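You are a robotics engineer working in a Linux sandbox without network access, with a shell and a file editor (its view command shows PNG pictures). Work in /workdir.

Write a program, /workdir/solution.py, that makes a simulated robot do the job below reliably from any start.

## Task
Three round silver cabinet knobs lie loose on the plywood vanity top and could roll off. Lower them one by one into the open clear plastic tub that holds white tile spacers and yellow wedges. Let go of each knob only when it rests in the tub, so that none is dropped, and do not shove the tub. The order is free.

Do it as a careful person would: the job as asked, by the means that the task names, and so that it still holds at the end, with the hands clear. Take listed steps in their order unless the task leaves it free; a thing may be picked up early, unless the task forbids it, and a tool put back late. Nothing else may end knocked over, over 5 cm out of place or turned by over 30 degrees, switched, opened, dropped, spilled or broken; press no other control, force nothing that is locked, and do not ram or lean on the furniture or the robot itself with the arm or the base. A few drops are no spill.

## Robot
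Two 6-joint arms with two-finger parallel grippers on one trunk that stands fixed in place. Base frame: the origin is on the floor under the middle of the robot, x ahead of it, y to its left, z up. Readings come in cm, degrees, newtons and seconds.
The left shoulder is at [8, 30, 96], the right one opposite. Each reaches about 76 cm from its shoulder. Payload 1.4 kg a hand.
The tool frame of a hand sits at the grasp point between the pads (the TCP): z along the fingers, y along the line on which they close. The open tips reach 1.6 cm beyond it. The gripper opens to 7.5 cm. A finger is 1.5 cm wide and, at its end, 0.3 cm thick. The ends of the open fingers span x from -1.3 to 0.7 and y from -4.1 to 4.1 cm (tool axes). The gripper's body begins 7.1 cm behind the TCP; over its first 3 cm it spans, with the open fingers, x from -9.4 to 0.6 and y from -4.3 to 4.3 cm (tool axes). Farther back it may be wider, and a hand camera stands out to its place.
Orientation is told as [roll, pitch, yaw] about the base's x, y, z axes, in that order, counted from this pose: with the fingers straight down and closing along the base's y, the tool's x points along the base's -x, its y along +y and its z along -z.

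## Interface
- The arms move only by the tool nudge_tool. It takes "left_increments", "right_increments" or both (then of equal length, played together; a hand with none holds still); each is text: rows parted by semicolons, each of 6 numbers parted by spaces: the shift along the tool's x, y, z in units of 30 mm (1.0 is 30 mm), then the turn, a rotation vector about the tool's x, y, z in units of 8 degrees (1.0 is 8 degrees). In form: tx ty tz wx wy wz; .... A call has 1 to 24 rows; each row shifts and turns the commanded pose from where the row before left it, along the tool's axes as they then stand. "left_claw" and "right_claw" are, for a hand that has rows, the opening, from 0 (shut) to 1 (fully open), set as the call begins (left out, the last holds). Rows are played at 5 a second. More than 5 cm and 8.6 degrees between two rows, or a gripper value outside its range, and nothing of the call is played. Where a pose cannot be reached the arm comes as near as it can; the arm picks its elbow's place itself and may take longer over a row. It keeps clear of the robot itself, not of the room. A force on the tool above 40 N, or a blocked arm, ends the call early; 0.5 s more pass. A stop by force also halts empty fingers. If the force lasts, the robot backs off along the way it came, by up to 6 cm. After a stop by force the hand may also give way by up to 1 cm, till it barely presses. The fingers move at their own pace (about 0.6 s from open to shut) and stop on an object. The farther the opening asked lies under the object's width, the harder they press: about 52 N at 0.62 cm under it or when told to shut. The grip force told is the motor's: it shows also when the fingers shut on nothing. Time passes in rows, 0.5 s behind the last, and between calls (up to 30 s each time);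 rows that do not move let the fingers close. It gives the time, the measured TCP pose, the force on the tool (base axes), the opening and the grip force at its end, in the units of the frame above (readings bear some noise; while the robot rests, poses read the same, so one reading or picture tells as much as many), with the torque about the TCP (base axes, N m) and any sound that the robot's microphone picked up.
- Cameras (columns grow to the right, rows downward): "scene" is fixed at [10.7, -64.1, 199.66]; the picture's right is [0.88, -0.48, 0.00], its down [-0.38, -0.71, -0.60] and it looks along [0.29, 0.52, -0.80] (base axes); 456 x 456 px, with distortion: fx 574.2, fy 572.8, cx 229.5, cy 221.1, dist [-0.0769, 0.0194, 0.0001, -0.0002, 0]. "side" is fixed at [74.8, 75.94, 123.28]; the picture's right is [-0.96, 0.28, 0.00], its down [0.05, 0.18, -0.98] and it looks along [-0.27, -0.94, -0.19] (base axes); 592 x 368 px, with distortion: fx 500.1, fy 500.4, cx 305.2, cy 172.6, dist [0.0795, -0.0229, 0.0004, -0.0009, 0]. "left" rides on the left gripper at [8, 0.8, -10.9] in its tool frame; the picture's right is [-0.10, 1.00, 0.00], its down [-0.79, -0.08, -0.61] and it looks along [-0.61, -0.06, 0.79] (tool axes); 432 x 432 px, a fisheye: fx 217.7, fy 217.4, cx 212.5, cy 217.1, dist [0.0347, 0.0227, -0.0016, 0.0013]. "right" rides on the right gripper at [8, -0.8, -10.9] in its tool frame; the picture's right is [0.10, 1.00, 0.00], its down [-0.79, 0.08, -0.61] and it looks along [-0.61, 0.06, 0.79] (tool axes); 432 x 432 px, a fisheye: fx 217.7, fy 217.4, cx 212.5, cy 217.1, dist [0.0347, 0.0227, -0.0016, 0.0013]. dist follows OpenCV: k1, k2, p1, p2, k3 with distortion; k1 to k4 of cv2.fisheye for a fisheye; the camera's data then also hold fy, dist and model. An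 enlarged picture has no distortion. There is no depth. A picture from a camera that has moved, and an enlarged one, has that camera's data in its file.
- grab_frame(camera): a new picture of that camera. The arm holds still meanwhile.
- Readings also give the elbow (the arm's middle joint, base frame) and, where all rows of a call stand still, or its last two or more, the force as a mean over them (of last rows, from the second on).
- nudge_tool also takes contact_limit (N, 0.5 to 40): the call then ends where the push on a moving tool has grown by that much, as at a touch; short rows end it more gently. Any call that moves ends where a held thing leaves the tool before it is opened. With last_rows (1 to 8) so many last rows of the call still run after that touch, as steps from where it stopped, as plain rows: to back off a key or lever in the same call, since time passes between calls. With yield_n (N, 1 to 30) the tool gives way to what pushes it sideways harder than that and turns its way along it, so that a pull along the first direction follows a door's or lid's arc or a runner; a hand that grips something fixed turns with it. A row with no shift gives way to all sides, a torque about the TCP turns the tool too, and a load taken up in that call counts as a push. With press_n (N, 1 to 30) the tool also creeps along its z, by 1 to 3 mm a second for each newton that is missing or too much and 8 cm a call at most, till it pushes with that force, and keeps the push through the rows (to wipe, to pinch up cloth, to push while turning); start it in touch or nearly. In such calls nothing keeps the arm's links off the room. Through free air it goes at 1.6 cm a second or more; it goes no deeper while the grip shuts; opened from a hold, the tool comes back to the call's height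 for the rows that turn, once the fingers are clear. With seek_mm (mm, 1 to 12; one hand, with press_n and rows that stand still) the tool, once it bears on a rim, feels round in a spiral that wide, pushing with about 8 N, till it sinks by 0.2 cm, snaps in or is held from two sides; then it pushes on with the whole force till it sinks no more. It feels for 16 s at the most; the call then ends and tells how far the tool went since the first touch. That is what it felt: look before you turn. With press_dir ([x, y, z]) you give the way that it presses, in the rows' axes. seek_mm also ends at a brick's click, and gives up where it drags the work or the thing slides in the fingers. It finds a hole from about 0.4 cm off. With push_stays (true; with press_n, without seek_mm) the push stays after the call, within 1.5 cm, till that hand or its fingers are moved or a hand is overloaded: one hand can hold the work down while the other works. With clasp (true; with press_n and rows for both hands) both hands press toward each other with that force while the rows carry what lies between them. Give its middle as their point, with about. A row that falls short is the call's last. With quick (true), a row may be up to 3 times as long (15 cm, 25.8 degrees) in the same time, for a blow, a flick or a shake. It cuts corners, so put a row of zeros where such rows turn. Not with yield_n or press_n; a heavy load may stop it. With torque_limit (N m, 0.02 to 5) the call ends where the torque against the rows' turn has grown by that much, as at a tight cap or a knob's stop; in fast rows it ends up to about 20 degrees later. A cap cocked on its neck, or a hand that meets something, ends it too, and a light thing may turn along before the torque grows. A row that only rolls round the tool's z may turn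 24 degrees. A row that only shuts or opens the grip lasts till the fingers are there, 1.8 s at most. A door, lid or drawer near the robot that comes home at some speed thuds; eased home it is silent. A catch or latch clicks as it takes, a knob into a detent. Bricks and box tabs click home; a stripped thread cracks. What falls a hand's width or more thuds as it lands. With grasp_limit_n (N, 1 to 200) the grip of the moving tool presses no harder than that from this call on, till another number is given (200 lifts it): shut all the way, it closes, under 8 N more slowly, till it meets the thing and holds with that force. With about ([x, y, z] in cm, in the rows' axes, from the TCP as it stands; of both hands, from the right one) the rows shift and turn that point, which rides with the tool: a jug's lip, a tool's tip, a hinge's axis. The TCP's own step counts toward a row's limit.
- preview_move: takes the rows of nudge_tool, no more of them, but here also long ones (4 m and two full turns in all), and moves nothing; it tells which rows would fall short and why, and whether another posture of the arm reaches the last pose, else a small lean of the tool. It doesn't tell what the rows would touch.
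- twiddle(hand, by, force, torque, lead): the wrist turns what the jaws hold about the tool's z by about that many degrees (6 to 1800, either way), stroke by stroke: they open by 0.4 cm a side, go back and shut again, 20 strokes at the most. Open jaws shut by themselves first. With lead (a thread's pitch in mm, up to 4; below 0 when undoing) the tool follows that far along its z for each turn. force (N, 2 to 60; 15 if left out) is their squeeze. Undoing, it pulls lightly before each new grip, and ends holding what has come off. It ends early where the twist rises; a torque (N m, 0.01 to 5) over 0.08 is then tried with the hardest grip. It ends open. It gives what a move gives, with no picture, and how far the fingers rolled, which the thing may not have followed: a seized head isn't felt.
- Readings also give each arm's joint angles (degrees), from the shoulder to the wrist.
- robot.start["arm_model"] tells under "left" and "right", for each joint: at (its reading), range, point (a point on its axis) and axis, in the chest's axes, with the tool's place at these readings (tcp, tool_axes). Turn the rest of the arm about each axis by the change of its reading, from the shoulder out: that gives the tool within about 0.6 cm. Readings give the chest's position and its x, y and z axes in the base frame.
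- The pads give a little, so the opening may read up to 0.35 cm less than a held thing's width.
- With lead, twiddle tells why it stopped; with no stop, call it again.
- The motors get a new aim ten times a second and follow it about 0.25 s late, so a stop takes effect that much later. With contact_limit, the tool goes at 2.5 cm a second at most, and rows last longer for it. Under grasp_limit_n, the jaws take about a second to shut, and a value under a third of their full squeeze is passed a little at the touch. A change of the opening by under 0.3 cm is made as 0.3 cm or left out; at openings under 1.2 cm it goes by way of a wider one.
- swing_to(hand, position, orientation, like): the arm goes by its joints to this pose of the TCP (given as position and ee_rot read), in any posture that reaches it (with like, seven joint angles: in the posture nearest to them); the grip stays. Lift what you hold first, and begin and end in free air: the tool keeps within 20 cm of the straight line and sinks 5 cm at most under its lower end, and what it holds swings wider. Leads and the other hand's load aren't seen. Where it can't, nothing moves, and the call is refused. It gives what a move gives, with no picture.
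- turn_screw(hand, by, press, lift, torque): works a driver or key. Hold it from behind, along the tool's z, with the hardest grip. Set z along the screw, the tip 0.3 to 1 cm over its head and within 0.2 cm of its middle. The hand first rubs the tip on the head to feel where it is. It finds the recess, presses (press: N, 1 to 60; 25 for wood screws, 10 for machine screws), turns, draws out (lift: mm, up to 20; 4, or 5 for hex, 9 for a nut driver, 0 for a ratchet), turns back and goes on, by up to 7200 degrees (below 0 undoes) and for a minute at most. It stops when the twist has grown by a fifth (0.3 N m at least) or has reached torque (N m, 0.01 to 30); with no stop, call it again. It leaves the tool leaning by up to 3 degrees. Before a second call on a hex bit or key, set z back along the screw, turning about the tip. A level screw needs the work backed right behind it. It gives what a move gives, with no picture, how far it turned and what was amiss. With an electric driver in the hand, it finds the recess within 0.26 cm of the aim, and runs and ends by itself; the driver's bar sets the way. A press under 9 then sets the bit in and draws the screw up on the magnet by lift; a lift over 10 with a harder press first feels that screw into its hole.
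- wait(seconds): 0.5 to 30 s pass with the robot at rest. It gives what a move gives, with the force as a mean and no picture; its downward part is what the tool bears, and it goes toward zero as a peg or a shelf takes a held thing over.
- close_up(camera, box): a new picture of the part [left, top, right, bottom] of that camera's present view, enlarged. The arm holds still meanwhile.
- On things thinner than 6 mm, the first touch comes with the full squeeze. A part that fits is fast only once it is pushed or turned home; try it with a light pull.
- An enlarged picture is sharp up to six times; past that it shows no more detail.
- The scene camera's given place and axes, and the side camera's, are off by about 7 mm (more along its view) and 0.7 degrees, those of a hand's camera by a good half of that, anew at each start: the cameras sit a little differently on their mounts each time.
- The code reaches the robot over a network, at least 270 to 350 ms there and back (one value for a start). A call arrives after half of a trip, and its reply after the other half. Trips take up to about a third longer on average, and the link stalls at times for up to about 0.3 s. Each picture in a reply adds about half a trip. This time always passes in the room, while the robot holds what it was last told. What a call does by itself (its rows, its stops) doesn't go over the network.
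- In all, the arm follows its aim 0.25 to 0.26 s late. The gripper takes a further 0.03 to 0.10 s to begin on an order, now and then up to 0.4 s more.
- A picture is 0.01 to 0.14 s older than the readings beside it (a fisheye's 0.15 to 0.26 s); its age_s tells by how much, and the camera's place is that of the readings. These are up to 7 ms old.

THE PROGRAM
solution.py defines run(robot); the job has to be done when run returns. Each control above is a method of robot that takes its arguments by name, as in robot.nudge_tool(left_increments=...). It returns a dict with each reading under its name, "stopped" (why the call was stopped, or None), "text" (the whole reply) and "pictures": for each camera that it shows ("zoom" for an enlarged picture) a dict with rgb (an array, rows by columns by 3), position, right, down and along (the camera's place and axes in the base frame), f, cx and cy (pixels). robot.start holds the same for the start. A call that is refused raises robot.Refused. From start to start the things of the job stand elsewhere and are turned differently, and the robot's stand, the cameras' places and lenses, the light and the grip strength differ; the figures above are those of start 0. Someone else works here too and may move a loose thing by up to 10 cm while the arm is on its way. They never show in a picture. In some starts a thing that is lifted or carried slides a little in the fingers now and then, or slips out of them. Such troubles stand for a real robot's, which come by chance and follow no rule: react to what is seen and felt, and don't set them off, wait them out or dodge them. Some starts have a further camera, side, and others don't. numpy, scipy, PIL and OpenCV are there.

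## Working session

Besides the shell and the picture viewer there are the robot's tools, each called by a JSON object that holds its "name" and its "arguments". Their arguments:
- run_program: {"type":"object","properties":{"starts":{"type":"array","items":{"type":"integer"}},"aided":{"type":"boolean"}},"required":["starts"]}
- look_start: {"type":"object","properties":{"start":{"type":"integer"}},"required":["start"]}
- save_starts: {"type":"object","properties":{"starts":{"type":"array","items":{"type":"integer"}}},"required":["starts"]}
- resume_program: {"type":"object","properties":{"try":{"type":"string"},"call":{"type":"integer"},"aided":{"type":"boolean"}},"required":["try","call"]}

Start 0 reads:
clock: 0.0
left_position: [39.66, 29.98, 88.68]
left_ee_rot: [0.4, 0.0, -0.5]
left_force: [-0.9, -0.2, 0.7]
left_moment: [-0.01, 0.01, -0.04]
left_gripper_width: 7.5
left_gripper_force: 0.1
left_joint angles: [0.3, 26.5, 0.0, 93.1, 60.3, 90.4, -0.3]
left_elbow: [19.81, 29.89, 119.6]
right_position: [39.83, -30.05, 88.55]
right_ee_rot: [0.4, -0.4, 0.0]
right_force: [0.7, -0.7, -0.7]
right_moment: [0.01, 0.01, 0.02]
right_gripper_width: 7.5
right_gripper_force: 0.1
right_joint angles: [-0.2, 26.6, 0.0, 93.3, 59.7, 89.6, -0.2]
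right_elbow: [19.81, -30.09, 119.59]
chest position: [0.01, 0.01, 96.0]
chest axes: [[1.0, 0.0, 0.0], [0.0, 1.0, 0.0], [0.0, 0.0, 1.0]]
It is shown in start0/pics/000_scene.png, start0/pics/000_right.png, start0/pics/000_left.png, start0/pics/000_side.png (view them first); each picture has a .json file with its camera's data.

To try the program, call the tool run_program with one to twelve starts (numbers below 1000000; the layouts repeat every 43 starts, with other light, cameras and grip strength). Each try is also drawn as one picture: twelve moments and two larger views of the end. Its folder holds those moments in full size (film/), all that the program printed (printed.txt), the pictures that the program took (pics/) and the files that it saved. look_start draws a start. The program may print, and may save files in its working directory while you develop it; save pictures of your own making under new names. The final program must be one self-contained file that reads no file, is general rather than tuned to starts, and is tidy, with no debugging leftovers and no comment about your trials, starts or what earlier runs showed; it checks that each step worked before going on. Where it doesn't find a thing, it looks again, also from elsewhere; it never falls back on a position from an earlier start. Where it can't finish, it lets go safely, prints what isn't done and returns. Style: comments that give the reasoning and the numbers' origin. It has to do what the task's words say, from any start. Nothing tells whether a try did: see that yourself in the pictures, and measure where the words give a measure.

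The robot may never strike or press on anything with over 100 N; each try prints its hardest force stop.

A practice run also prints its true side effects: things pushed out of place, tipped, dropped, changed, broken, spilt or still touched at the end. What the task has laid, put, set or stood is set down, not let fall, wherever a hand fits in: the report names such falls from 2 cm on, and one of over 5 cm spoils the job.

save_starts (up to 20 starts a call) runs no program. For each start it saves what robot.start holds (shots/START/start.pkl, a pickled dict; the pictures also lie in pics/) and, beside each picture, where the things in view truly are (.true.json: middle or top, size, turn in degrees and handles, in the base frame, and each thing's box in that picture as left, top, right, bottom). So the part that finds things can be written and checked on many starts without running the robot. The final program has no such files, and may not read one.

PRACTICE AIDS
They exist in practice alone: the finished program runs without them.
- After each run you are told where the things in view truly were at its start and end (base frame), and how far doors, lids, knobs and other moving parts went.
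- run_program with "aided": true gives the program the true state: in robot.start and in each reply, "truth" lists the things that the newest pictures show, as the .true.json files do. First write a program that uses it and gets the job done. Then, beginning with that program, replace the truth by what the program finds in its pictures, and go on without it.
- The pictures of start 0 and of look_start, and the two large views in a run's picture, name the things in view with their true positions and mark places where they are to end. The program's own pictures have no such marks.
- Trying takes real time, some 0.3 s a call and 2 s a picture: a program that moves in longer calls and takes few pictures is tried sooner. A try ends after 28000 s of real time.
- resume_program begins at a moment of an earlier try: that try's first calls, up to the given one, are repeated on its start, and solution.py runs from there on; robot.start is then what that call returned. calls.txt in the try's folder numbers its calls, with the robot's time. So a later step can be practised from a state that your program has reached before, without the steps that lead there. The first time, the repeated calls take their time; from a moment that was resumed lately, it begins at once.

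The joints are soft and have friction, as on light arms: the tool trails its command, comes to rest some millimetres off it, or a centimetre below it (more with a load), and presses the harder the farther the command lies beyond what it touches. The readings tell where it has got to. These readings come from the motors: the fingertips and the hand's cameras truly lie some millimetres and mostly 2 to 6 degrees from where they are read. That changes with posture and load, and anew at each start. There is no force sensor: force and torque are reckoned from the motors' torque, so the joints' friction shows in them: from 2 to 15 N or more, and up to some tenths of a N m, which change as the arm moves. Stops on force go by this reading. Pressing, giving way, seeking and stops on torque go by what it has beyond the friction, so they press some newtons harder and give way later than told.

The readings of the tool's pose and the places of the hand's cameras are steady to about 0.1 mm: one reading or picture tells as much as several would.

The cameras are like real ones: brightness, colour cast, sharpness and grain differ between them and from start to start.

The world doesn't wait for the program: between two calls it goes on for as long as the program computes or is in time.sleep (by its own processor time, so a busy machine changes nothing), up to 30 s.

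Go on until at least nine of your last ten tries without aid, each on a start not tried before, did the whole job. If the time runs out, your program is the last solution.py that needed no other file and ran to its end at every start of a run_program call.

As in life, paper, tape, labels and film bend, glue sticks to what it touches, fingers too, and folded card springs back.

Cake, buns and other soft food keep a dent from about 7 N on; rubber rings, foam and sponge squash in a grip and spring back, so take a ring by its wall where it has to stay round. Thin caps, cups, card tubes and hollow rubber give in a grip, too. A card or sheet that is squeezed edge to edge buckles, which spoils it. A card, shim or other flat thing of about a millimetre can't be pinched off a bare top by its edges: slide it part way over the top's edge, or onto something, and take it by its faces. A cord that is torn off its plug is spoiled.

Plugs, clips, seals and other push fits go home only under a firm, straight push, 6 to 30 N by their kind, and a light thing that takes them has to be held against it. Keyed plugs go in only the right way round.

```bash
cd /workdir; ls -laR . | head -50; cat start0/pics/*.json | head -150; nproc; free -g
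```

```text
.:
total 16
drwxr-xr-x  4 agent agent 4096 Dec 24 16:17 .
drwxr-xr-x 22 root  root  4096 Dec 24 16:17 ..
drwxr-xr-x  2 agent agent 4096 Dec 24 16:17 pics
drwxr-xr-x  3 agent agent 4096 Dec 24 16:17 start0

./pics:
total 8
drwxr-xr-x 2 agent agent 4096 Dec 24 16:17 .
drwxr-xr-x 4 agent agent 4096 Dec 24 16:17 ..

./start0:
total 12
drwxr-xr-x 3 agent agent 4096 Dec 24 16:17 .
drwxr-xr-x 4 agent agent 4096 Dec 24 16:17 ..
drwxr-xr-x 2 agent agent 4096 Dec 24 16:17 pics

./start0/pics:
total 1280
drwxr-xr-x 2 agent agent   4096 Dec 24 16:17 .
drwxr-xr-x 3 agent agent   4096 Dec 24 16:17 ..
-rw-r--r-- 1 agent agent    271 Jan  1  1970 000_left.json
-rw-r--r-- 1 agent agent 262395 Jan  1  1970 000_left.png
-rw-r--r-- 1 agent agent    272 Jan  1  1970 000_right.json
-rw-r--r-- 1 agent agent 254606 Jan  1  1970 000_right.png
-rw-r--r-- 1 agent agent    273 Jan  1  1970 000_scene.json
-rw-r--r-- 1 agent agent 370957 Jan  1  1970 000_scene.png
-rw-r--r-- 1 agent agent    274 Jan  1  1970 000_side.json
-rw-r--r-- 1 agent agent 385073 Jan  1  1970 000_side.png
{"position": [31.69, 30.81, 99.58], "right": [0.1064, 0.9943, 0.0075], "down": [0.7859, -0.0887, 0.612], "along": [0.6092, -0.0592, -0.7908], "f": 217.7, "cx": 212.5, "cy": 217.1, "fy": 217.4, "dist": [0.0347, 0.0227, -0.0016, 0.0013], "model": "fisheye", "age_s": 0.183}{"position": [31.71, -30.86, 99.45], "right": [-0.0973, 0.9953, 0.0058], "down": [0.7819, 0.0728, 0.6191], "along": [0.6157, 0.0648, -0.7853], "f": 217.7, "cx": 212.5, "cy": 217.1, "fy": 217.4, "dist": [0.0347, 0.0227, -0.0016, 0.0013], "model": "fisheye", "age_s": 0.216}{"position": [10.7, -64.1, 199.66], "right": [0.878, -0.4786, 0.0], "down": [-0.3844, -0.7051, -0.5958], "along": [0.2852, 0.5231, -0.8031], "f": 574.2, "cx": 229.5, "cy": 221.1,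 "fy": 572.8, "dist": [-0.0769, 0.0194, 0.0001, -0.0002, 0], "model": "radial", "age_s": 0.072}{"position": [74.8, 75.94, 123.28], "right": [-0.9605, 0.2784, 0.0], "down": [0.0531, 0.1832, -0.9816], "along": [-0.2732, -0.9428, -0.1908], "f": 500.1, "cx": 305.2, "cy": 172.6, "fy": 500.4, "dist": [0.0795, -0.0229, 0.0004, -0.0009, 0], "model": "radial", "age_s": 0.075}2
               total        used        free      shared  buff/cache   available
Mem:               3           0           3           0           0           3
Swap:              0           0           0
```

View /workdir/start0/pics/000_scene.png

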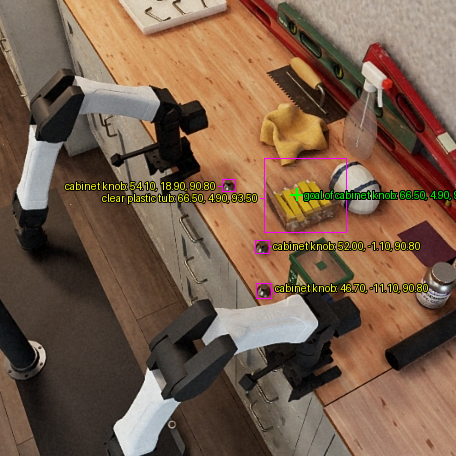

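View /workdir/start0/pics/000_right.png

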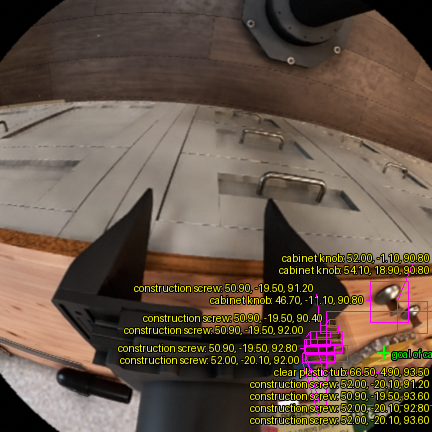

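View /workdir/start0/pics/000_left.png

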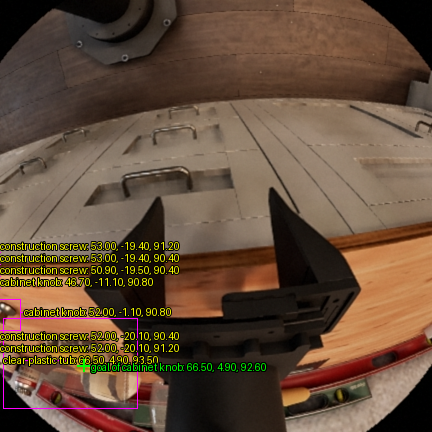

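View /workdir/start0/pics/000_side.png

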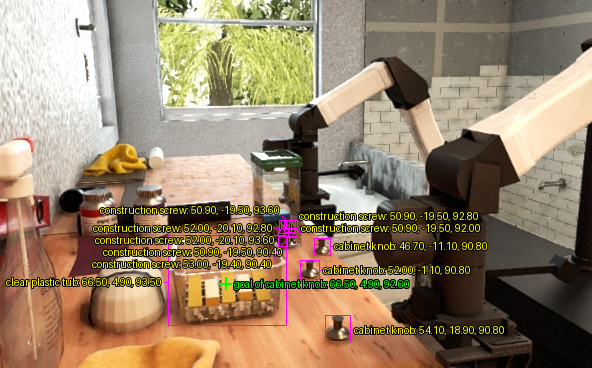

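{"name": "save_starts", "arguments": {"starts": [0,1,2,3,4,5,6,7,8,9,10,11,12,13,14,15,16,17,18,19]}}

```text
shots/0: start.pkl, pics/000_scene.true.json, pics/000_right.true.json, pics/000_left.true.json, pics/000_side.true.json
shots/1: start.pkl, pics/000_scene.true.json, pics/000_right.true.json, pics/000_left.true.json, pics/000_side.true.json
shots/2: start.pkl, pics/000_scene.true.json, pics/000_right.true.json, pics/000_left.true.json, pics/000_side.true.json
shots/3: start.pkl, pics/000_scene.true.json, pics/000_right.true.json, pics/000_left.true.json, pics/000_side.true.json
shots/4: start.pkl, pics/000_scene.true.json, pics/000_right.true.json, pics/000_left.true.json, pics/000_side.true.json
shots/5: start.pkl, pics/000_scene.true.json, pics/000_right.true.json, pics/000_left.true.json, pics/000_side.true.json
shots/6: start.pkl, pics/000_scene.true.json, pics/000_right.true.json, pics/000_left.true.json, pics/000_side.true.json
shots/7: start.pkl, pics/000_scene.true.json, pics/000_right.true.json, pics/000_left.true.json, pics/000_side.true.json
shots/8: start.pkl, pics/000_scene.true.json, pics/000_right.true.json, pics/000_left.true.json, pics/000_side.true.json
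shots/9: start.pkl, pics/000_scene.true.json, pics/000_right.true.json, pics/000_left.true.json, pics/000_side.true.json
shots/10: start.pkl, pics/000_scene.true.json, pics/000_right.true.json, pics/000_left.true.json, pics/000_side.true.json
shots/11: start.pkl, pics/000_scene.true.json, pics/000_right.true.json, pics/000_left.true.json, pics/000_side.true.json
shots/12: start.pkl, pics/000_scene.true.json, pics/000_right.true.json, pics/000_left.true.json, pics/000_side.true.json
shots/13: start.pkl, pics/000_scene.true.json, pics/000_right.true.json, pics/000_left.true.json, pics/000_side.true.json
shots/14: start.pkl, pics/000_scene.true.json, pics/000_right.true.json, pics/000_left.true.json, pics/000_side.true.json
shots/15: start.pkl, pics/000_scene.true.json, pics/000_right.true.json, pics/000_left.true.json, pics/000_side.true.json
shots/16: start.pkl, pics/000_scene.true.json, pics/000_right.true.json, pics/000_left.true.json, pics/000_side.true.json
shots/17: start.pkl, pics/000_scene.true.json, pics/000_right.true.json, pics/000_left.true.json, pics/000_side.true.json
shots/18: start.pkl, pics/000_scene.true.json, pics/000_right.true.json, pics/000_left.true.json, pics/000_side.true.json
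shots/19: start.pkl, pics/000_scene.true.json, pics/000_right.true.json, pics/000_left.true.json, pics/000_side.true.json
```

```bash
cd /workdir; ls shots shots/0 shots/0/*; cat shots/0/pics/*scene*.true.json; python3 -c "
import pickle
d=pickle.load(open('shots/0/start.pkl','rb'))
for k,v in d.items():
    if k=='pictures':
        for c,p in v.items(): print(c,{a:(b if a!='rgb' else b.shape) for a,b in p.items()})
    else: print(k,repr(v))
"; python3 -V; pip list 2>/dev/null
```

```text
shots/0/start.pkl

shots:
0
1
10
11
12
13
14
15
16
17
18
19
2
3
4
5
6
7
8
9

shots/0:
pics
start.pkl

shots/0/pics:
000_left.json
000_left.png
000_left.true.json
000_right.json
000_right.png
000_right.true.json
000_scene.json
000_scene.png
000_scene.true.json
000_side.json
000_side.png
000_side.true.json
{"time_s": 0.0, "things": [{"name": "cabinet knob", "centre": [54.1, 18.9, 90.8], "size": [3.2, 3.2, 2.5], "yaw": 76.0, "tilt": 0, "foot_top_z": [89.6, 92.1], "box": [222, 179, 235, 191]}, {"name": "clear plastic tub", "centre": [66.5, 4.9, 93.5], "size": [13.5, 15.0, 7.8], "yaw": -94.0, "tilt": 0, "foot_top_z": [89.6, 97.4], "box": [264, 158, 346, 232]}, {"name": "cabinet knob", "centre": [46.7, -11.1, 90.8], "size": [3.2, 3.2, 2.5], "yaw": -66.0, "tilt": 0, "foot_top_z": [89.6, 92.1], "box": [256, 283, 271, 298]}, {"name": "cabinet knob", "centre": [52.0, -1.1, 90.8], "size": [3.2, 3.2, 2.5], "yaw": 30.0, "tilt": 0, "foot_top_z": [89.6, 92.1], "box": [255, 240, 269, 253]}, {"name": "construction screw", "centre": [50.9, -19.5, 90.4], "size": [7.4, 0.7, 0.8], "yaw": -88.0, "tilt": 0, "foot_top_z": [90.0, 90.8]}, {"name": "construction screw", "centre": [50.9, -19.5, 91.2], "size": [7.4, 0.7, 0.8], "yaw": 92.0, "tilt": 0, "foot_top_z": [90.8, 91.6]}, {"name": "construction screw", "centre":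 [50.9, -19.5, 92.0], "size": [7.4, 0.7, 0.8], "yaw": -88.0, "tilt": 0, "foot_top_z": [91.6, 92.4]}, {"name": "construction screw", "centre": [52.0, -20.1, 90.4], "size": [7.4, 0.7, 0.8], "yaw": 92.0, "tilt": 0, "foot_top_z": [90.0, 90.8]}, {"name": "construction screw", "centre": [50.9, -19.5, 92.8], "size": [7.4, 0.7, 0.8], "yaw": 91.0, "tilt": 0, "foot_top_z": [92.4, 93.2]}, {"name": "construction screw", "centre": [52.0, -20.1, 91.2], "size": [7.4, 0.7, 0.8], "yaw": -88.0, "tilt": 0, "foot_top_z": [90.8, 91.6]}, {"name": "construction screw", "centre": [52.0, -20.1, 92.0], "size": [7.4, 0.7, 0.8], "yaw": 92.0, "tilt": 0, "foot_top_z": [91.6, 92.4]}, {"name": "construction screw", "centre": [50.9, -19.5, 93.6], "size": [7.4, 0.7, 0.8], "yaw": -88.0, "tilt": 0, "foot_top_z": [93.2, 94.0]}, {"name": "construction screw", "centre": [52.0, -20.1, 92.8], "size": [7.4, 0.7, 0.8], "yaw": -88.0, "tilt": 0, "foot_top_z": [92.4, 93.2]}, {"name": "construction screw", "centre": [52.0, -20.1, 93.6], "size": [7.4, 0.7, 0.8], "yaw": 91.0, "tilt": 0, "foot_top_z": [93.2, 94.0]}, {"name": "construction screw", "centre": [53.0, -19.4, 90.4], "size": [7.4, 0.7, 0.8], "yaw": -89.0, "tilt": 0, "foot_top_z": [90.0, 90.8]}, {"name": "construction screw", "centre": [53.0, -19.4, 91.2], "size": [7.4, 0.7, 0.8], "yaw": 92.0, "tilt": 0, "foot_top_z": [90.8, 91.6]}]}stopped None
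text 'clock: 0.0\nleft_position: [39.66, 29.98, 88.68]\nleft_ee_rot: [0.4, 0.0, -0.5]\nleft_force: [-0.9, -0.2, 0.7]\nleft_moment: [-0.01, 0.01, -0.04]\nleft_gripper_width: 7.5\nleft_gripper_force: 0.1\nleft_joint angles: [0.3, 26.5, 0.0, 93.1, 60.3, 90.4, -0.3]\nleft_elbow: [19.81, 29.89, 119.6]\nright_position: [39.83, -30.05, 88.55]\nright_ee_rot: [0.4, -0.4, 0.0]\nright_force: [0.7, -0.7, -0.7]\nright_moment: [0.01, 0.01, 0.02]\nright_gripper_width: 7.5\nright_gripper_force: 0.1\nright_joint angles: [-0.2, 26.6, 0.0, 93.3, 59.7, 89.6, -0.2]\nright_elbow: [19.81, -30.09, 119.59]\nchest position: [0.01, 0.01, 96.0]\nchest axes: [[1.0, 0.0, 0.0], [0.0, 1.0, 0.0], [0.0, 0.0, 1.0]]'
clock 0.0
left_position [39.66, 29.98, 88.68]
left_ee_rot [0.4, 0.0, -0.5]
left_force [-0.9, -0.2, 0.7]
left_moment [-0.01, 0.01, -0.04]
left_gripper_width 7.5
left_gripper_force 0.1
left_joint angles [0.3, 26.5, 0.0, 93.1, 60.3, 90.4, -0.3]
left_elbow [19.81, 29.89, 119.6]
right_position [39.83, -30.05, 88.55]
right_ee_rot [0.4, -0.4, 0.0]
right_force [0.7, -0.7, -0.7]
right_moment [0.01, 0.01, 0.02]
right_gripper_width 7.5
right_gripper_force 0.1
right_joint angles [-0.2, 26.6, 0.0, 93.3, 59.7, 89.6, -0.2]
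right_elbow [19.81, -30.09, 119.59]
chest position [0.01, 0.01, 96.0]
chest axes [[1.0, 0.0, 0.0], [0.0, 1.0, 0.0], [0.0, 0.0, 1.0]]
scene {'position': array([ 10.7 , -64.1 , 199.66]), 'right': array([ 0.878 , -0.4786,  0.    ]), 'down': array([-0.3844, -0.7051, -0.5958]), 'along': array([ 0.2852,  0.5231, -0.8031]), 'f': 574.2, 'cx': 229.5, 'cy': 221.1, 'fy': 572.8, 'dist': array([-0.0769,  0.0194,  0.0001, -0.0002,  0.    ]), 'model': 'radial', 'age_s': 0.072, 'rgb': (456, 456, 3)}
right {'position': array([ 31.71, -30.86,  99.45]), 'right': array([-0.0973,  0.9953,  0.0058]), 'down': array([0.7819, 0.0728, 0.6191]), 'along': array([ 0.6157,  0.0648, -0.7853]), 'f': 217.7, 'cx': 212.5, 'cy': 217.1, 'fy': 217.4, 'dist': array([ 0.0347,  0.0227, -0.0016,  0.0013]), 'model': 'fisheye', 'age_s': 0.216, 'rgb': (432, 432, 3)}
left {'position': array([31.69, 30.81, 99.58]), 'right': array([0.1064, 0.9943, 0.0075]), 'down': array([ 0.7859, -0.0887,  0.612 ]), 'along': array([ 0.6092, -0.0592, -0.7908]), 'f': 217.7, 'cx': 212.5, 'cy': 217.1, 'fy': 217.4, 'dist': array([ 0.0347,  0.0227, -0.0016,  0.0013]), 'model': 'fisheye', 'age_s': 0.183, 'rgb': (432, 432, 3)}
side {'position': array([ 74.8 ,  75.94, 123.28]), 'right': array([-0.9605,  0.2784,  0.    ]), 'down': array([ 0.0531,  0.1832, -0.9816]), 'along': array([-0.2732, -0.9428, -0.1908]), 'f': 500.1, 'cx': 305.2, 'cy': 172.6, 'fy': 500.4, 'dist': array([ 0.0795, -0.0229,  0.0004, -0.0009,  0.    ]), 'model': 'radial', 'age_s': 0.075, 'rgb': (368, 592, 3)}
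arm_model {'left': {'at': [0.26, 26.54, 0.0, 93.14, 60.32, 90.41, -0.28], 'range': [[-148.0, 173.0], [-88.0, 118.0], [0.0, 0.0], [2.0, 175.0], [-88.0, 88.0], [2.0, 178.0], [-118.0, 118.0]], 'point': [[6.0, 30.0, -4.09], [8.0, 29.99, 0.0], [8.0, 29.99, 0.0], [19.79, 29.93, 23.62], [44.05, 29.82, 16.7], [48.0, 29.81, 9.3], [44.05, 29.85, 5.77]], 'axis': [[0.0, 0.0, -1.0], [0.0045, 1.0, 0.0], [0.0, 0.0, 0.0], [0.0045, 1.0, 0.0], [0.0045, 1.0, 0.0], [1.0, -0.0045, -0.0001], [0.0, -0.0071, 1.0]], 'slides': [False, False, False, False, False, False, False], 'tcp': [39.65, 29.99, -7.33], 'tool_axes': [[-1.0, 0.0094, 0.0001], [0.0094, 0.9999, 0.0071], [0.0, 0.0071, -1.0]]}, 'right': {'at': [-0.22, 26.59, 0.0, 93.28, 59.69, 89.64, -0.2], 'range': [[-148.0, 173.0], [-88.0, 118.0], [0.0, 0.0], [2.0, 175.0], [-88.0, 88.0], [2.0, 178.0], [-118.0, 118.0]], 'point': [[6.0, -30.0, -4.09], [8.0, -30.01, 0.0], [8.0, -30.01, 0.0], [19.82, -30.05, 23.61], [44.05, -30.14, 16.61], [48.06, -30.16, 9.24], [44.13, -30.12, 5.68]], 'axis': [[0.0, 0.0, 1.0], [0.0038, 1.0, 0.0], [0.0, 0.0, 0.0], [0.0038, 1.0, 0.0], [0.0038, 1.0, 0.0], [-1.0, 0.0038, -0.0077], [0.0077, 0.0062, -1.0]], 'slides': [False, False, False, False, False, False, False], 'tcp': [39.84, -30.04, -7.45], 'tool_axes': [[-1.0, 0.0004, -0.0077], [0.0003, 1.0, 0.0062], [0.0077, 0.0062, -1.0]]}}
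Python 3.13.15
```

```bash
cd /workdir; mkdir -p dev v; cat > dev/common.py <<'E'
import pickle, json, glob, os, numpy as np, cv2
def load(s):
    d=pickle.load(open(f'/workdir/shots/{s}/start.pkl','rb'))
    th={}
    for f in sorted(glob.glob(f'/workdir/shots/{s}/pics/*.true.json')):
        cam=f.split('_')[-1].split('.')[0]
        th[cam]=json.load(open(f))['things']
    return d,th
def starts():
    return sorted(int(x) for x in os.listdir('/workdir/shots'))
def save(name,im): cv2.imwrite('/workdir/v/'+name,cv2.cvtColor(im,cv2.COLOR_RGB2BGR))
def tile(ims,n):
    h=max(i.shape[0] for i in ims); w=max(i.shape[1] for i in ims)
    rows=(len(ims)+n-1)//n
    o=np.zeros((rows*h,n*w,3),np.uint8)
    for k,i in enumerate(ims): o[k//n*h:k//n*h+i.shape[0],k%n*w:k%n*w+i.shape[1]]=i
    return o
E
cd dev; python3 -c "
from common import *
ims=[]
for s in starts():
    d,th=load(s)
    print(s,list(d['pictures']),d['left_position'],d['right_position'],d['chest position'],d['pictures']['scene']['position'],d['pictures']['scene']['along'],d['pictures']['scene']['rgb'].shape,d['pictures']['scene']['f'])
    seen=set()
    for c in th:
      for t in th[c]:
        k=(t['name'],tuple(t['centre']))
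        if 'screw' in t['name'] or k in seen: continue
        seen.add(k); print('    ',c,t['name'],t['centre'],t['size'],t['yaw'],t['tilt'],t['foot_top_z'])
    im=d['pictures']['scene']['rgb'].copy(); cv2.putText(im,str(s),(5,25),0,0.8,(0,255,0),2); ims.append(im)
save('a.png',tile(ims[:12],4)); save('b.png',tile(ims[12:],4))
"; python3 -c "import cv2,scipy,numpy;print(cv2.__version__,scipy.__version__,numpy.__version__)"; python3 -c "import torch"; python3 -c "import sklearn"; which gcc g++ cc
```

```text
0 ['scene', 'right', 'left', 'side'] [39.66, 29.98, 88.68] [39.83, -30.05, 88.55] [0.01, 0.01, 96.0] [ 10.7  -64.1  199.66] [ 0.2852  0.5231 -0.8031] (456, 456, 3) 574.2
     left cabinet knob [54.1, 18.9, 90.8] [3.2, 3.2, 2.5] 76.0 0 [89.6, 92.1]
     left clear plastic tub [66.5, 4.9, 93.5] [13.5, 15.0, 7.8] -94.0 0 [89.6, 97.4]
     left cabinet knob [46.7, -11.1, 90.8] [3.2, 3.2, 2.5] -66.0 0 [89.6, 92.1]
     left cabinet knob [52.0, -1.1, 90.8] [3.2, 3.2, 2.5] 30.0 0 [89.6, 92.1]
1 ['scene', 'right', 'left', 'side'] [30.6, 30.23, 88.48] [30.69, -30.22, 88.44] [0.0, -0.01, 96.0] [ 46.83  48.83 177.8 ] [-0.0468 -0.482  -0.8749] (456, 456, 3) 562.6
     left cabinet knob [56.1, 27.4, 90.8] [3.2, 3.2, 2.5] 81.0 0 [89.6, 92.1]
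     left clear plastic tub [61.5, 0.7, 93.5] [13.5, 15.0, 7.8] -90.0 0 [89.6, 97.4]
     left cabinet knob [50.3, -3.7, 90.8] [3.2, 3.2, 2.5] -38.0 0 [89.6, 92.1]
     left cabinet knob [47.3, 20.5, 90.8] [3.2, 3.2, 2.5] 98.0 0 [89.6, 92.1]
2 ['scene', 'right', 'left', 'side'] [30.73, 30.01, 88.54] [30.65, -29.8, 88.46] [-0.01, -0.0, 96.0] [-16.26  64.12 187.45] [ 0.4973 -0.4983 -0.7102] (456, 456, 3) 574.2
     left cabinet knob [58.4, 26.0, 90.8] [3.2, 3.2, 2.5] 142.0 0 [89.6, 92.1]
     left clear plastic tub [61.2, 5.4, 93.5] [13.5, 15.0, 7.8] 14.0 0 [89.6, 97.4]
     left cabinet knob [47.2, -10.0, 90.8] [3.2, 3.2, 2.5] 82.0 0 [89.6, 92.1]
     left cabinet knob [49.2, 7.1, 90.8] [3.2, 3.2, 2.5] 167.0 0 [89.6, 92.1]
3 ['scene', 'right', 'left', 'side'] [27.0, 58.4, 88.78] [30.84, -29.97, 88.49] [0.01, -0.01, 95.99] [ -4.5   79.6  210.96] [ 0.3011 -0.456  -0.8375] (456, 456, 3) 563.3
     left cabinet knob [55.8, 34.2, 90.8] [3.2, 3.2, 2.5] 157.0 0 [89.6, 92.1]
     left clear plastic tub [59.2, 7.9, 93.5] [13.5, 15.0, 7.8] 57.0 0 [89.6, 97.4]
     left cabinet knob [42.8, 0.5, 90.8] [3.2, 3.2, 2.5] 61.0 0 [89.6, 92.1]
     left cabinet knob [43.0, 9.7, 90.8] [3.2, 3.2, 2.5] 39.0 0 [89.6, 92.1]
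     left bit holder [48.6, -16.5, 94.7] [4.0, 6.0, 1.4] -88.0 0 [94.0, 95.4]
4 ['scene', 'right', 'left', 'side'] [30.54, 29.97, 88.48] [29.2, -37.79, 88.45] [0.01, 0.0, 95.98] [ 58.29  43.88 177.71] [-0.2029 -0.4564 -0.8664] (456, 456, 3) 508.9
     left cabinet knob [51.5, 26.7, 90.8] [3.2, 3.2, 2.5] 65.0 0 [89.6, 92.1]
     left clear plastic tub [54.1, -3.4, 93.5] [13.5, 15.0, 7.8] -60.0 0 [89.6, 97.4]
     left cabinet knob [39.5, -9.0, 90.8] [3.2, 3.2, 2.5] -176.0 0 [89.6, 92.1]
     left cabinet knob [47.0, 15.2, 90.8] [3.2, 3.2, 2.5] -141.0 0 [89.6, 92.1]
     left bit holder [43.6, -21.5, 94.7] [4.0, 6.0, 1.4] -88.0 0 [94.0, 95.4]
5 ['scene', 'right', 'left', 'side'] [30.0, 30.06, 88.55] [30.29, -29.77, 88.44] [0.0, -0.0, 96.01] [ 41.62 -49.41 176.12] [ 0.0192  0.6556 -0.7549] (456, 456, 3) 549.6
     left cabinet knob [41.7, 18.3, 90.8] [3.2, 3.2, 2.5] 120.0 0 [89.6, 92.1]
     left clear plastic tub [61.0, 1.3, 93.5] [13.5, 15.0, 7.8] 163.0 0 [89.6, 97.4]
     left cabinet knob [47.6, -1.6, 90.8] [3.2, 3.2, 2.5] 155.0 0 [89.6, 92.1]
     left cabinet knob [45.5, 24.5, 90.8] [3.2, 3.2, 2.5] 164.0 0 [89.6, 92.1]
     left bit holder [48.6, -16.5, 94.7] [4.0, 6.0, 1.4] -88.0 0 [94.0, 95.4]
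6 ['scene', 'right', 'left', 'side'] [39.6, 29.96, 88.64] [39.82, -29.71, 88.57] [0.01, -0.02, 96.0] [ 78.9  -54.83 162.64] [-0.373   0.6399 -0.6718] (456, 456, 3) 574.2
     left cabinet knob [56.9, 24.5, 90.8] [3.2, 3.2, 2.5] -23.0 0 [89.6, 92.1]
     left clear plastic tub [66.4, -0.1, 93.5] [13.5, 15.0, 7.8] -77.0 0 [89.6, 97.4]
     left cabinet knob [53.6, -7.6, 90.8] [3.2, 3.2, 2.5] -135.0 0 [89.6, 92.1]
     left cabinet knob [48.6, 18.8, 90.8] [3.2, 3.2, 2.5] 131.0 0 [89.6, 92.1]
7 ['scene', 'right', 'left', 'side'] [39.75, 30.05, 88.6] [39.37, -30.27, 88.46] [0.0, 0.01, 96.02] [ 84.71 -54.75 161.46] [-0.399   0.6654 -0.6308] (456, 456, 3) 574.2
     left cabinet knob [53.6, 18.9, 90.8] [3.2, 3.2, 2.5] 24.0 0 [89.6, 92.1]
     left clear plastic tub [65.4, 9.4, 93.5] [13.5, 15.0, 7.8] -175.0 0 [89.6, 97.4]
     left cabinet knob [59.5, -4.7, 90.8] [3.2, 3.2, 2.5] 55.0 0 [89.6, 92.1]
     left cabinet knob [54.0, 2.8, 90.8] [3.2, 3.2, 2.5] 103.0 0 [89.6, 92.1]
     left bit holder [53.6, -16.5, 94.7] [4.0, 6.0, 1.4] -88.0 0 [94.0, 95.4]
8 ['scene', 'right', 'left', 'side'] [27.77, 57.83, 88.39] [30.71, -30.01, 88.47] [0.01, -0.0, 96.0] [ -5.78 -73.5  192.04] [ 0.342   0.6008 -0.7226] (456, 456, 3) 574.2
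     left cabinet knob [43.8, 33.9, 90.8] [3.2, 3.2, 2.5] -117.0 0 [89.6, 92.1]
     left clear plastic tub [59.7, 6.2, 93.5] [13.5, 15.0, 7.8] 47.0 0 [89.6, 97.4]
     left cabinet knob [44.2, -4.3, 90.8] [3.2, 3.2, 2.5] 9.0 0 [89.6, 92.1]
     left cabinet knob [41.9, 10.3, 90.8] [3.2, 3.2, 2.5] 125.0 0 [89.6, 92.1]
     left bit holder [48.6, -16.5, 94.7] [4.0, 6.0, 1.4] -88.0 0 [94.0, 95.4]
9 ['scene', 'right', 'left', 'side'] [30.65, 29.83, 88.5] [29.45, -37.9, 88.51] [-0.02, 0.01, 96.0] [ 12.27  55.73 163.52] [ 0.3336 -0.6168 -0.713 ] (456, 456, 3) 431.2
     left cabinet knob [59.9, 15.5, 90.8] [3.2, 3.2, 2.5] 156.0 0 [89.6, 92.1]
     left clear plastic tub [63.0, -2.4, 93.5] [13.5, 15.0, 7.8] -2.0 0 [89.6, 97.4]
     left cabinet knob [49.8, -15.5, 90.8] [3.2, 3.2, 2.5] -10.0 0 [89.6, 92.1]
     left cabinet knob [41.1, 3.1, 90.8] [3.2, 3.2, 2.5] -2.0 0 [89.6, 92.1]
10 ['scene', 'right', 'left', 'side'] [30.62, 30.03, 88.43] [29.27, -37.59, 88.39] [0.01, 0.01, 95.99] [ 40.24 101.21 169.38] [ 0.0092 -0.849  -0.5283] (456, 456, 3) 574.2
     left cabinet knob [56.1, 14.7, 90.8] [3.2, 3.2, 2.5] 154.0 0 [89.6, 92.1]
     left clear plastic tub [55.8, 1.8, 93.5] [13.5, 15.0, 7.8] -104.0 0 [89.6, 97.4]
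     left cabinet knob [43.6, -14.0, 90.8] [3.2, 3.2, 2.5] -5.0 0 [89.6, 92.1]
     left cabinet knob [50.4, 13.2, 90.8] [3.2, 3.2, 2.5] -89.0 0 [89.6, 92.1]
     left bit holder [43.6, -26.5, 94.7] [4.0, 6.0, 1.4] -88.0 0 [94.0, 95.4]
11 ['scene', 'right', 'left', 'side'] [30.61, 29.97, 88.43] [29.31, -37.64, 88.43] [0.01, 0.02, 96.0] [  4.13  46.95 168.15] [ 0.3475 -0.5449 -0.7631] (456, 456, 3) 459.7
     left cabinet knob [38.9, 11.8, 90.8] [3.2, 3.2, 2.5] 74.0 0 [89.6, 92.1]
     left clear plastic tub [56.5, 0.7, 93.5] [13.5, 15.0, 7.8] -90.0 0 [89.6, 97.4]
     left cabinet knob [42.5, -9.8, 90.8] [3.2, 3.2, 2.5] 99.0 0 [89.6, 92.1]
     left cabinet knob [45.6, 6.8, 90.8] [3.2, 3.2, 2.5] -155.0 0 [89.6, 92.1]
     left bit holder [43.6, -21.5, 94.7] [4.0, 6.0, 1.4] -88.0 0 [94.0, 95.4]
12 ['scene', 'right', 'left', 'side'] [30.63, 30.02, 88.56] [30.71, -30.15, 88.48] [-0.0, -0.03, 96.0] [ 54.16  60.74 164.59] [-0.1293 -0.68   -0.7217] (456, 456, 3) 558.3
     left cabinet knob [51.5, 21.9, 90.8] [3.2, 3.2, 2.5] 110.0 0 [89.6, 92.1]
     left clear plastic tub [60.3, 1.4, 93.5] [13.5, 15.0, 7.8] 112.0 0 [89.6, 97.4]
     left cabinet knob [41.1, -14.1, 90.8] [3.2, 3.2, 2.5] 107.0 0 [89.6, 92.1]
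     left cabinet knob [44.0, -2.0, 90.8] [3.2, 3.2, 2.5] 133.0 0 [89.6, 92.1]
13 ['scene', 'right', 'left', 'side'] [39.81, 30.02, 88.49] [30.34, -30.06, 88.45] [0.01, -0.01, 96.01] [ 81.53  47.13 171.  ] [-0.3502 -0.5347 -0.7691] (456, 456, 3) 565.3
     left cabinet knob [63.6, 17.9, 90.8] [3.2, 3.2, 2.5] -30.0 0 [89.6, 92.1]
     left clear plastic tub [64.0, -1.2, 93.5] [13.5, 15.0, 7.8] -58.0 0 [89.6, 97.4]
     left cabinet knob [54.5, -16.2, 90.8] [3.2, 3.2, 2.5] -177.0 0 [89.6, 92.1]
     left cabinet knob [46.1, 0.2, 90.8] [3.2, 3.2, 2.5] -62.0 0 [89.6, 92.1]
14 ['scene', 'right', 'left', 'side'] [30.65, 30.01, 88.51] [29.25, -37.83, 88.44] [0.01, 0.01, 96.01] [ 14.9   53.24 167.97] [ 0.3433 -0.5828 -0.7366] (456, 456, 3) 401.4
     left cabinet knob [60.3, 14.8, 90.8] [3.2, 3.2, 2.5] -42.0 0 [89.6, 92.1]
     left clear plastic tub [62.8, -15.2, 93.5] [13.5, 15.0, 7.8] -5.0 0 [89.6, 97.4]
     left cabinet knob [48.2, 1.2, 90.8] [3.2, 3.2, 2.5] 7.0 0 [89.6, 92.1]
     left cabinet knob [47.1, 8.2, 90.8] [3.2, 3.2, 2.5] 46.0 0 [89.6, 92.1]
15 ['scene', 'right', 'left', 'side'] [30.85, 30.0, 88.45] [30.68, -29.9, 88.43] [0.0, 0.01, 95.99] [ 21.4   49.27 172.43] [ 0.2106 -0.5288 -0.8222] (456, 456, 3) 462.3
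     left cabinet knob [41.9, 8.0, 90.8] [3.2, 3.2, 2.5] 34.0 0 [89.6, 92.1]
     left clear plastic tub [59.7, -0.3, 93.5] [13.5, 15.0, 7.8] -88.0 0 [89.6, 97.4]
     left cabinet knob [48.4, -7.3, 90.8] [3.2, 3.2, 2.5] -78.0 0 [89.6, 92.1]
     left cabinet knob [58.1, 12.3, 90.8] [3.2, 3.2, 2.5] -26.0 0 [89.6, 92.1]
16 ['scene', 'right', 'left', 'side'] [39.68, 29.96, 88.8] [30.69, -29.89, 88.44] [0.01, 0.0, 96.01] [ 28.67 -51.92 174.06] [ 0.2393  0.6138 -0.7523] (456, 456, 3) 519.6
     left cabinet knob [51.5, 21.1, 90.8] [3.2, 3.2, 2.5] -64.0 0 [89.6, 92.1]
     left clear plastic tub [66.0, -7.1, 93.5] [13.5, 15.0, 7.8] -15.0 0 [89.6, 97.4]
     left cabinet knob [49.4, -13.9, 90.8] [3.2, 3.2, 2.5] 79.0 0 [89.6, 92.1]
     left cabinet knob [53.7, -5.7, 90.8] [3.2, 3.2, 2.5] 66.0 0 [89.6, 92.1]
17 ['scene', 'right', 'left', 'side'] [30.6, 30.2, 88.49] [29.26, -37.78, 88.45] [0.01, 0.01, 96.0] [  8.52 -55.26 169.6 ] [ 0.3495  0.525  -0.776 ] (456, 456, 3) 441.7
     left cabinet knob [55.5, 14.7, 90.8] [3.2, 3.2, 2.5] -26.0 0 [89.6, 92.1]
     left clear plastic tub [59.9, -7.0, 93.5] [13.5, 15.0, 7.8] 130.0 0 [89.6, 97.4]
     left cabinet knob [44.3, 3.2, 90.8] [3.2, 3.2, 2.5] 154.0 0 [89.6, 92.1]
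     left cabinet knob [42.9, -2.7, 90.8] [3.2, 3.2, 2.5] -118.0 0 [89.6, 92.1]
18 ['scene', 'right', 'left', 'side'] [30.65, 30.0, 88.43] [30.68, -30.04, 88.39] [0.02, -0.01, 96.0] [ 43.8   55.54 172.83] [-0.029  -0.5513 -0.8338] (456, 456, 3) 543.0
     left cabinet knob [48.8, 29.8, 90.8] [3.2, 3.2, 2.5] 71.0 0 [89.6, 92.1]
     left clear plastic tub [58.9, 2.8, 93.5] [13.5, 15.0, 7.8] 111.0 0 [89.6, 97.4]
     left cabinet knob [42.8, -5.6, 90.8] [3.2, 3.2, 2.5] 133.0 0 [89.6, 92.1]
     left cabinet knob [44.2, 9.8, 90.8] [3.2, 3.2, 2.5] -16.0 0 [89.6, 92.1]
19 ['scene', 'right', 'left', 'side'] [39.77, 30.09, 88.67] [39.8, -30.13, 88.56] [-0.01, 0.0, 96.01] [ 17.02  41.99 172.68] [ 0.3523 -0.5235 -0.7757] (456, 456, 3) 572.0
     left cabinet knob [47.4, 18.4, 90.8] [3.2, 3.2, 2.5] -32.0 0 [89.6, 92.1]
     left clear plastic tub [64.3, 1.2, 93.5] [13.5, 15.0, 7.8] -90.0 0 [89.6, 97.4]
     left cabinet knob [47.4, 0.4, 90.8] [3.2, 3.2, 2.5] 84.0 0 [89.6, 92.1]
     left cabinet knob [62.9, 11.7, 90.8] [3.2, 3.2, 2.5] -71.0 0 [89.6, 92.1]
4.12.0 1.16.1 2.3.5Traceback (most recent call last):
  File "<string>", line 1, in <module>
    import torch
ModuleNotFoundError: No module named 'torch'
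Traceback (most recent call last):
  File "<string>", line 1, in <module>
    import sklearn
ModuleNotFoundError: No module named 'sklearn'
which: no gcc in (/usr/local/sbin:/usr/local/bin:/usr/sbin:/usr/bin:/sbin:/bin)
which: no g++ in (/usr/local/sbin:/usr/local/bin:/usr/sbin:/usr/bin:/sbin:/bin)
which: no cc in (/usr/local/sbin:/usr/local/bin:/usr/sbin:/usr/bin:/sbin:/bin)
```

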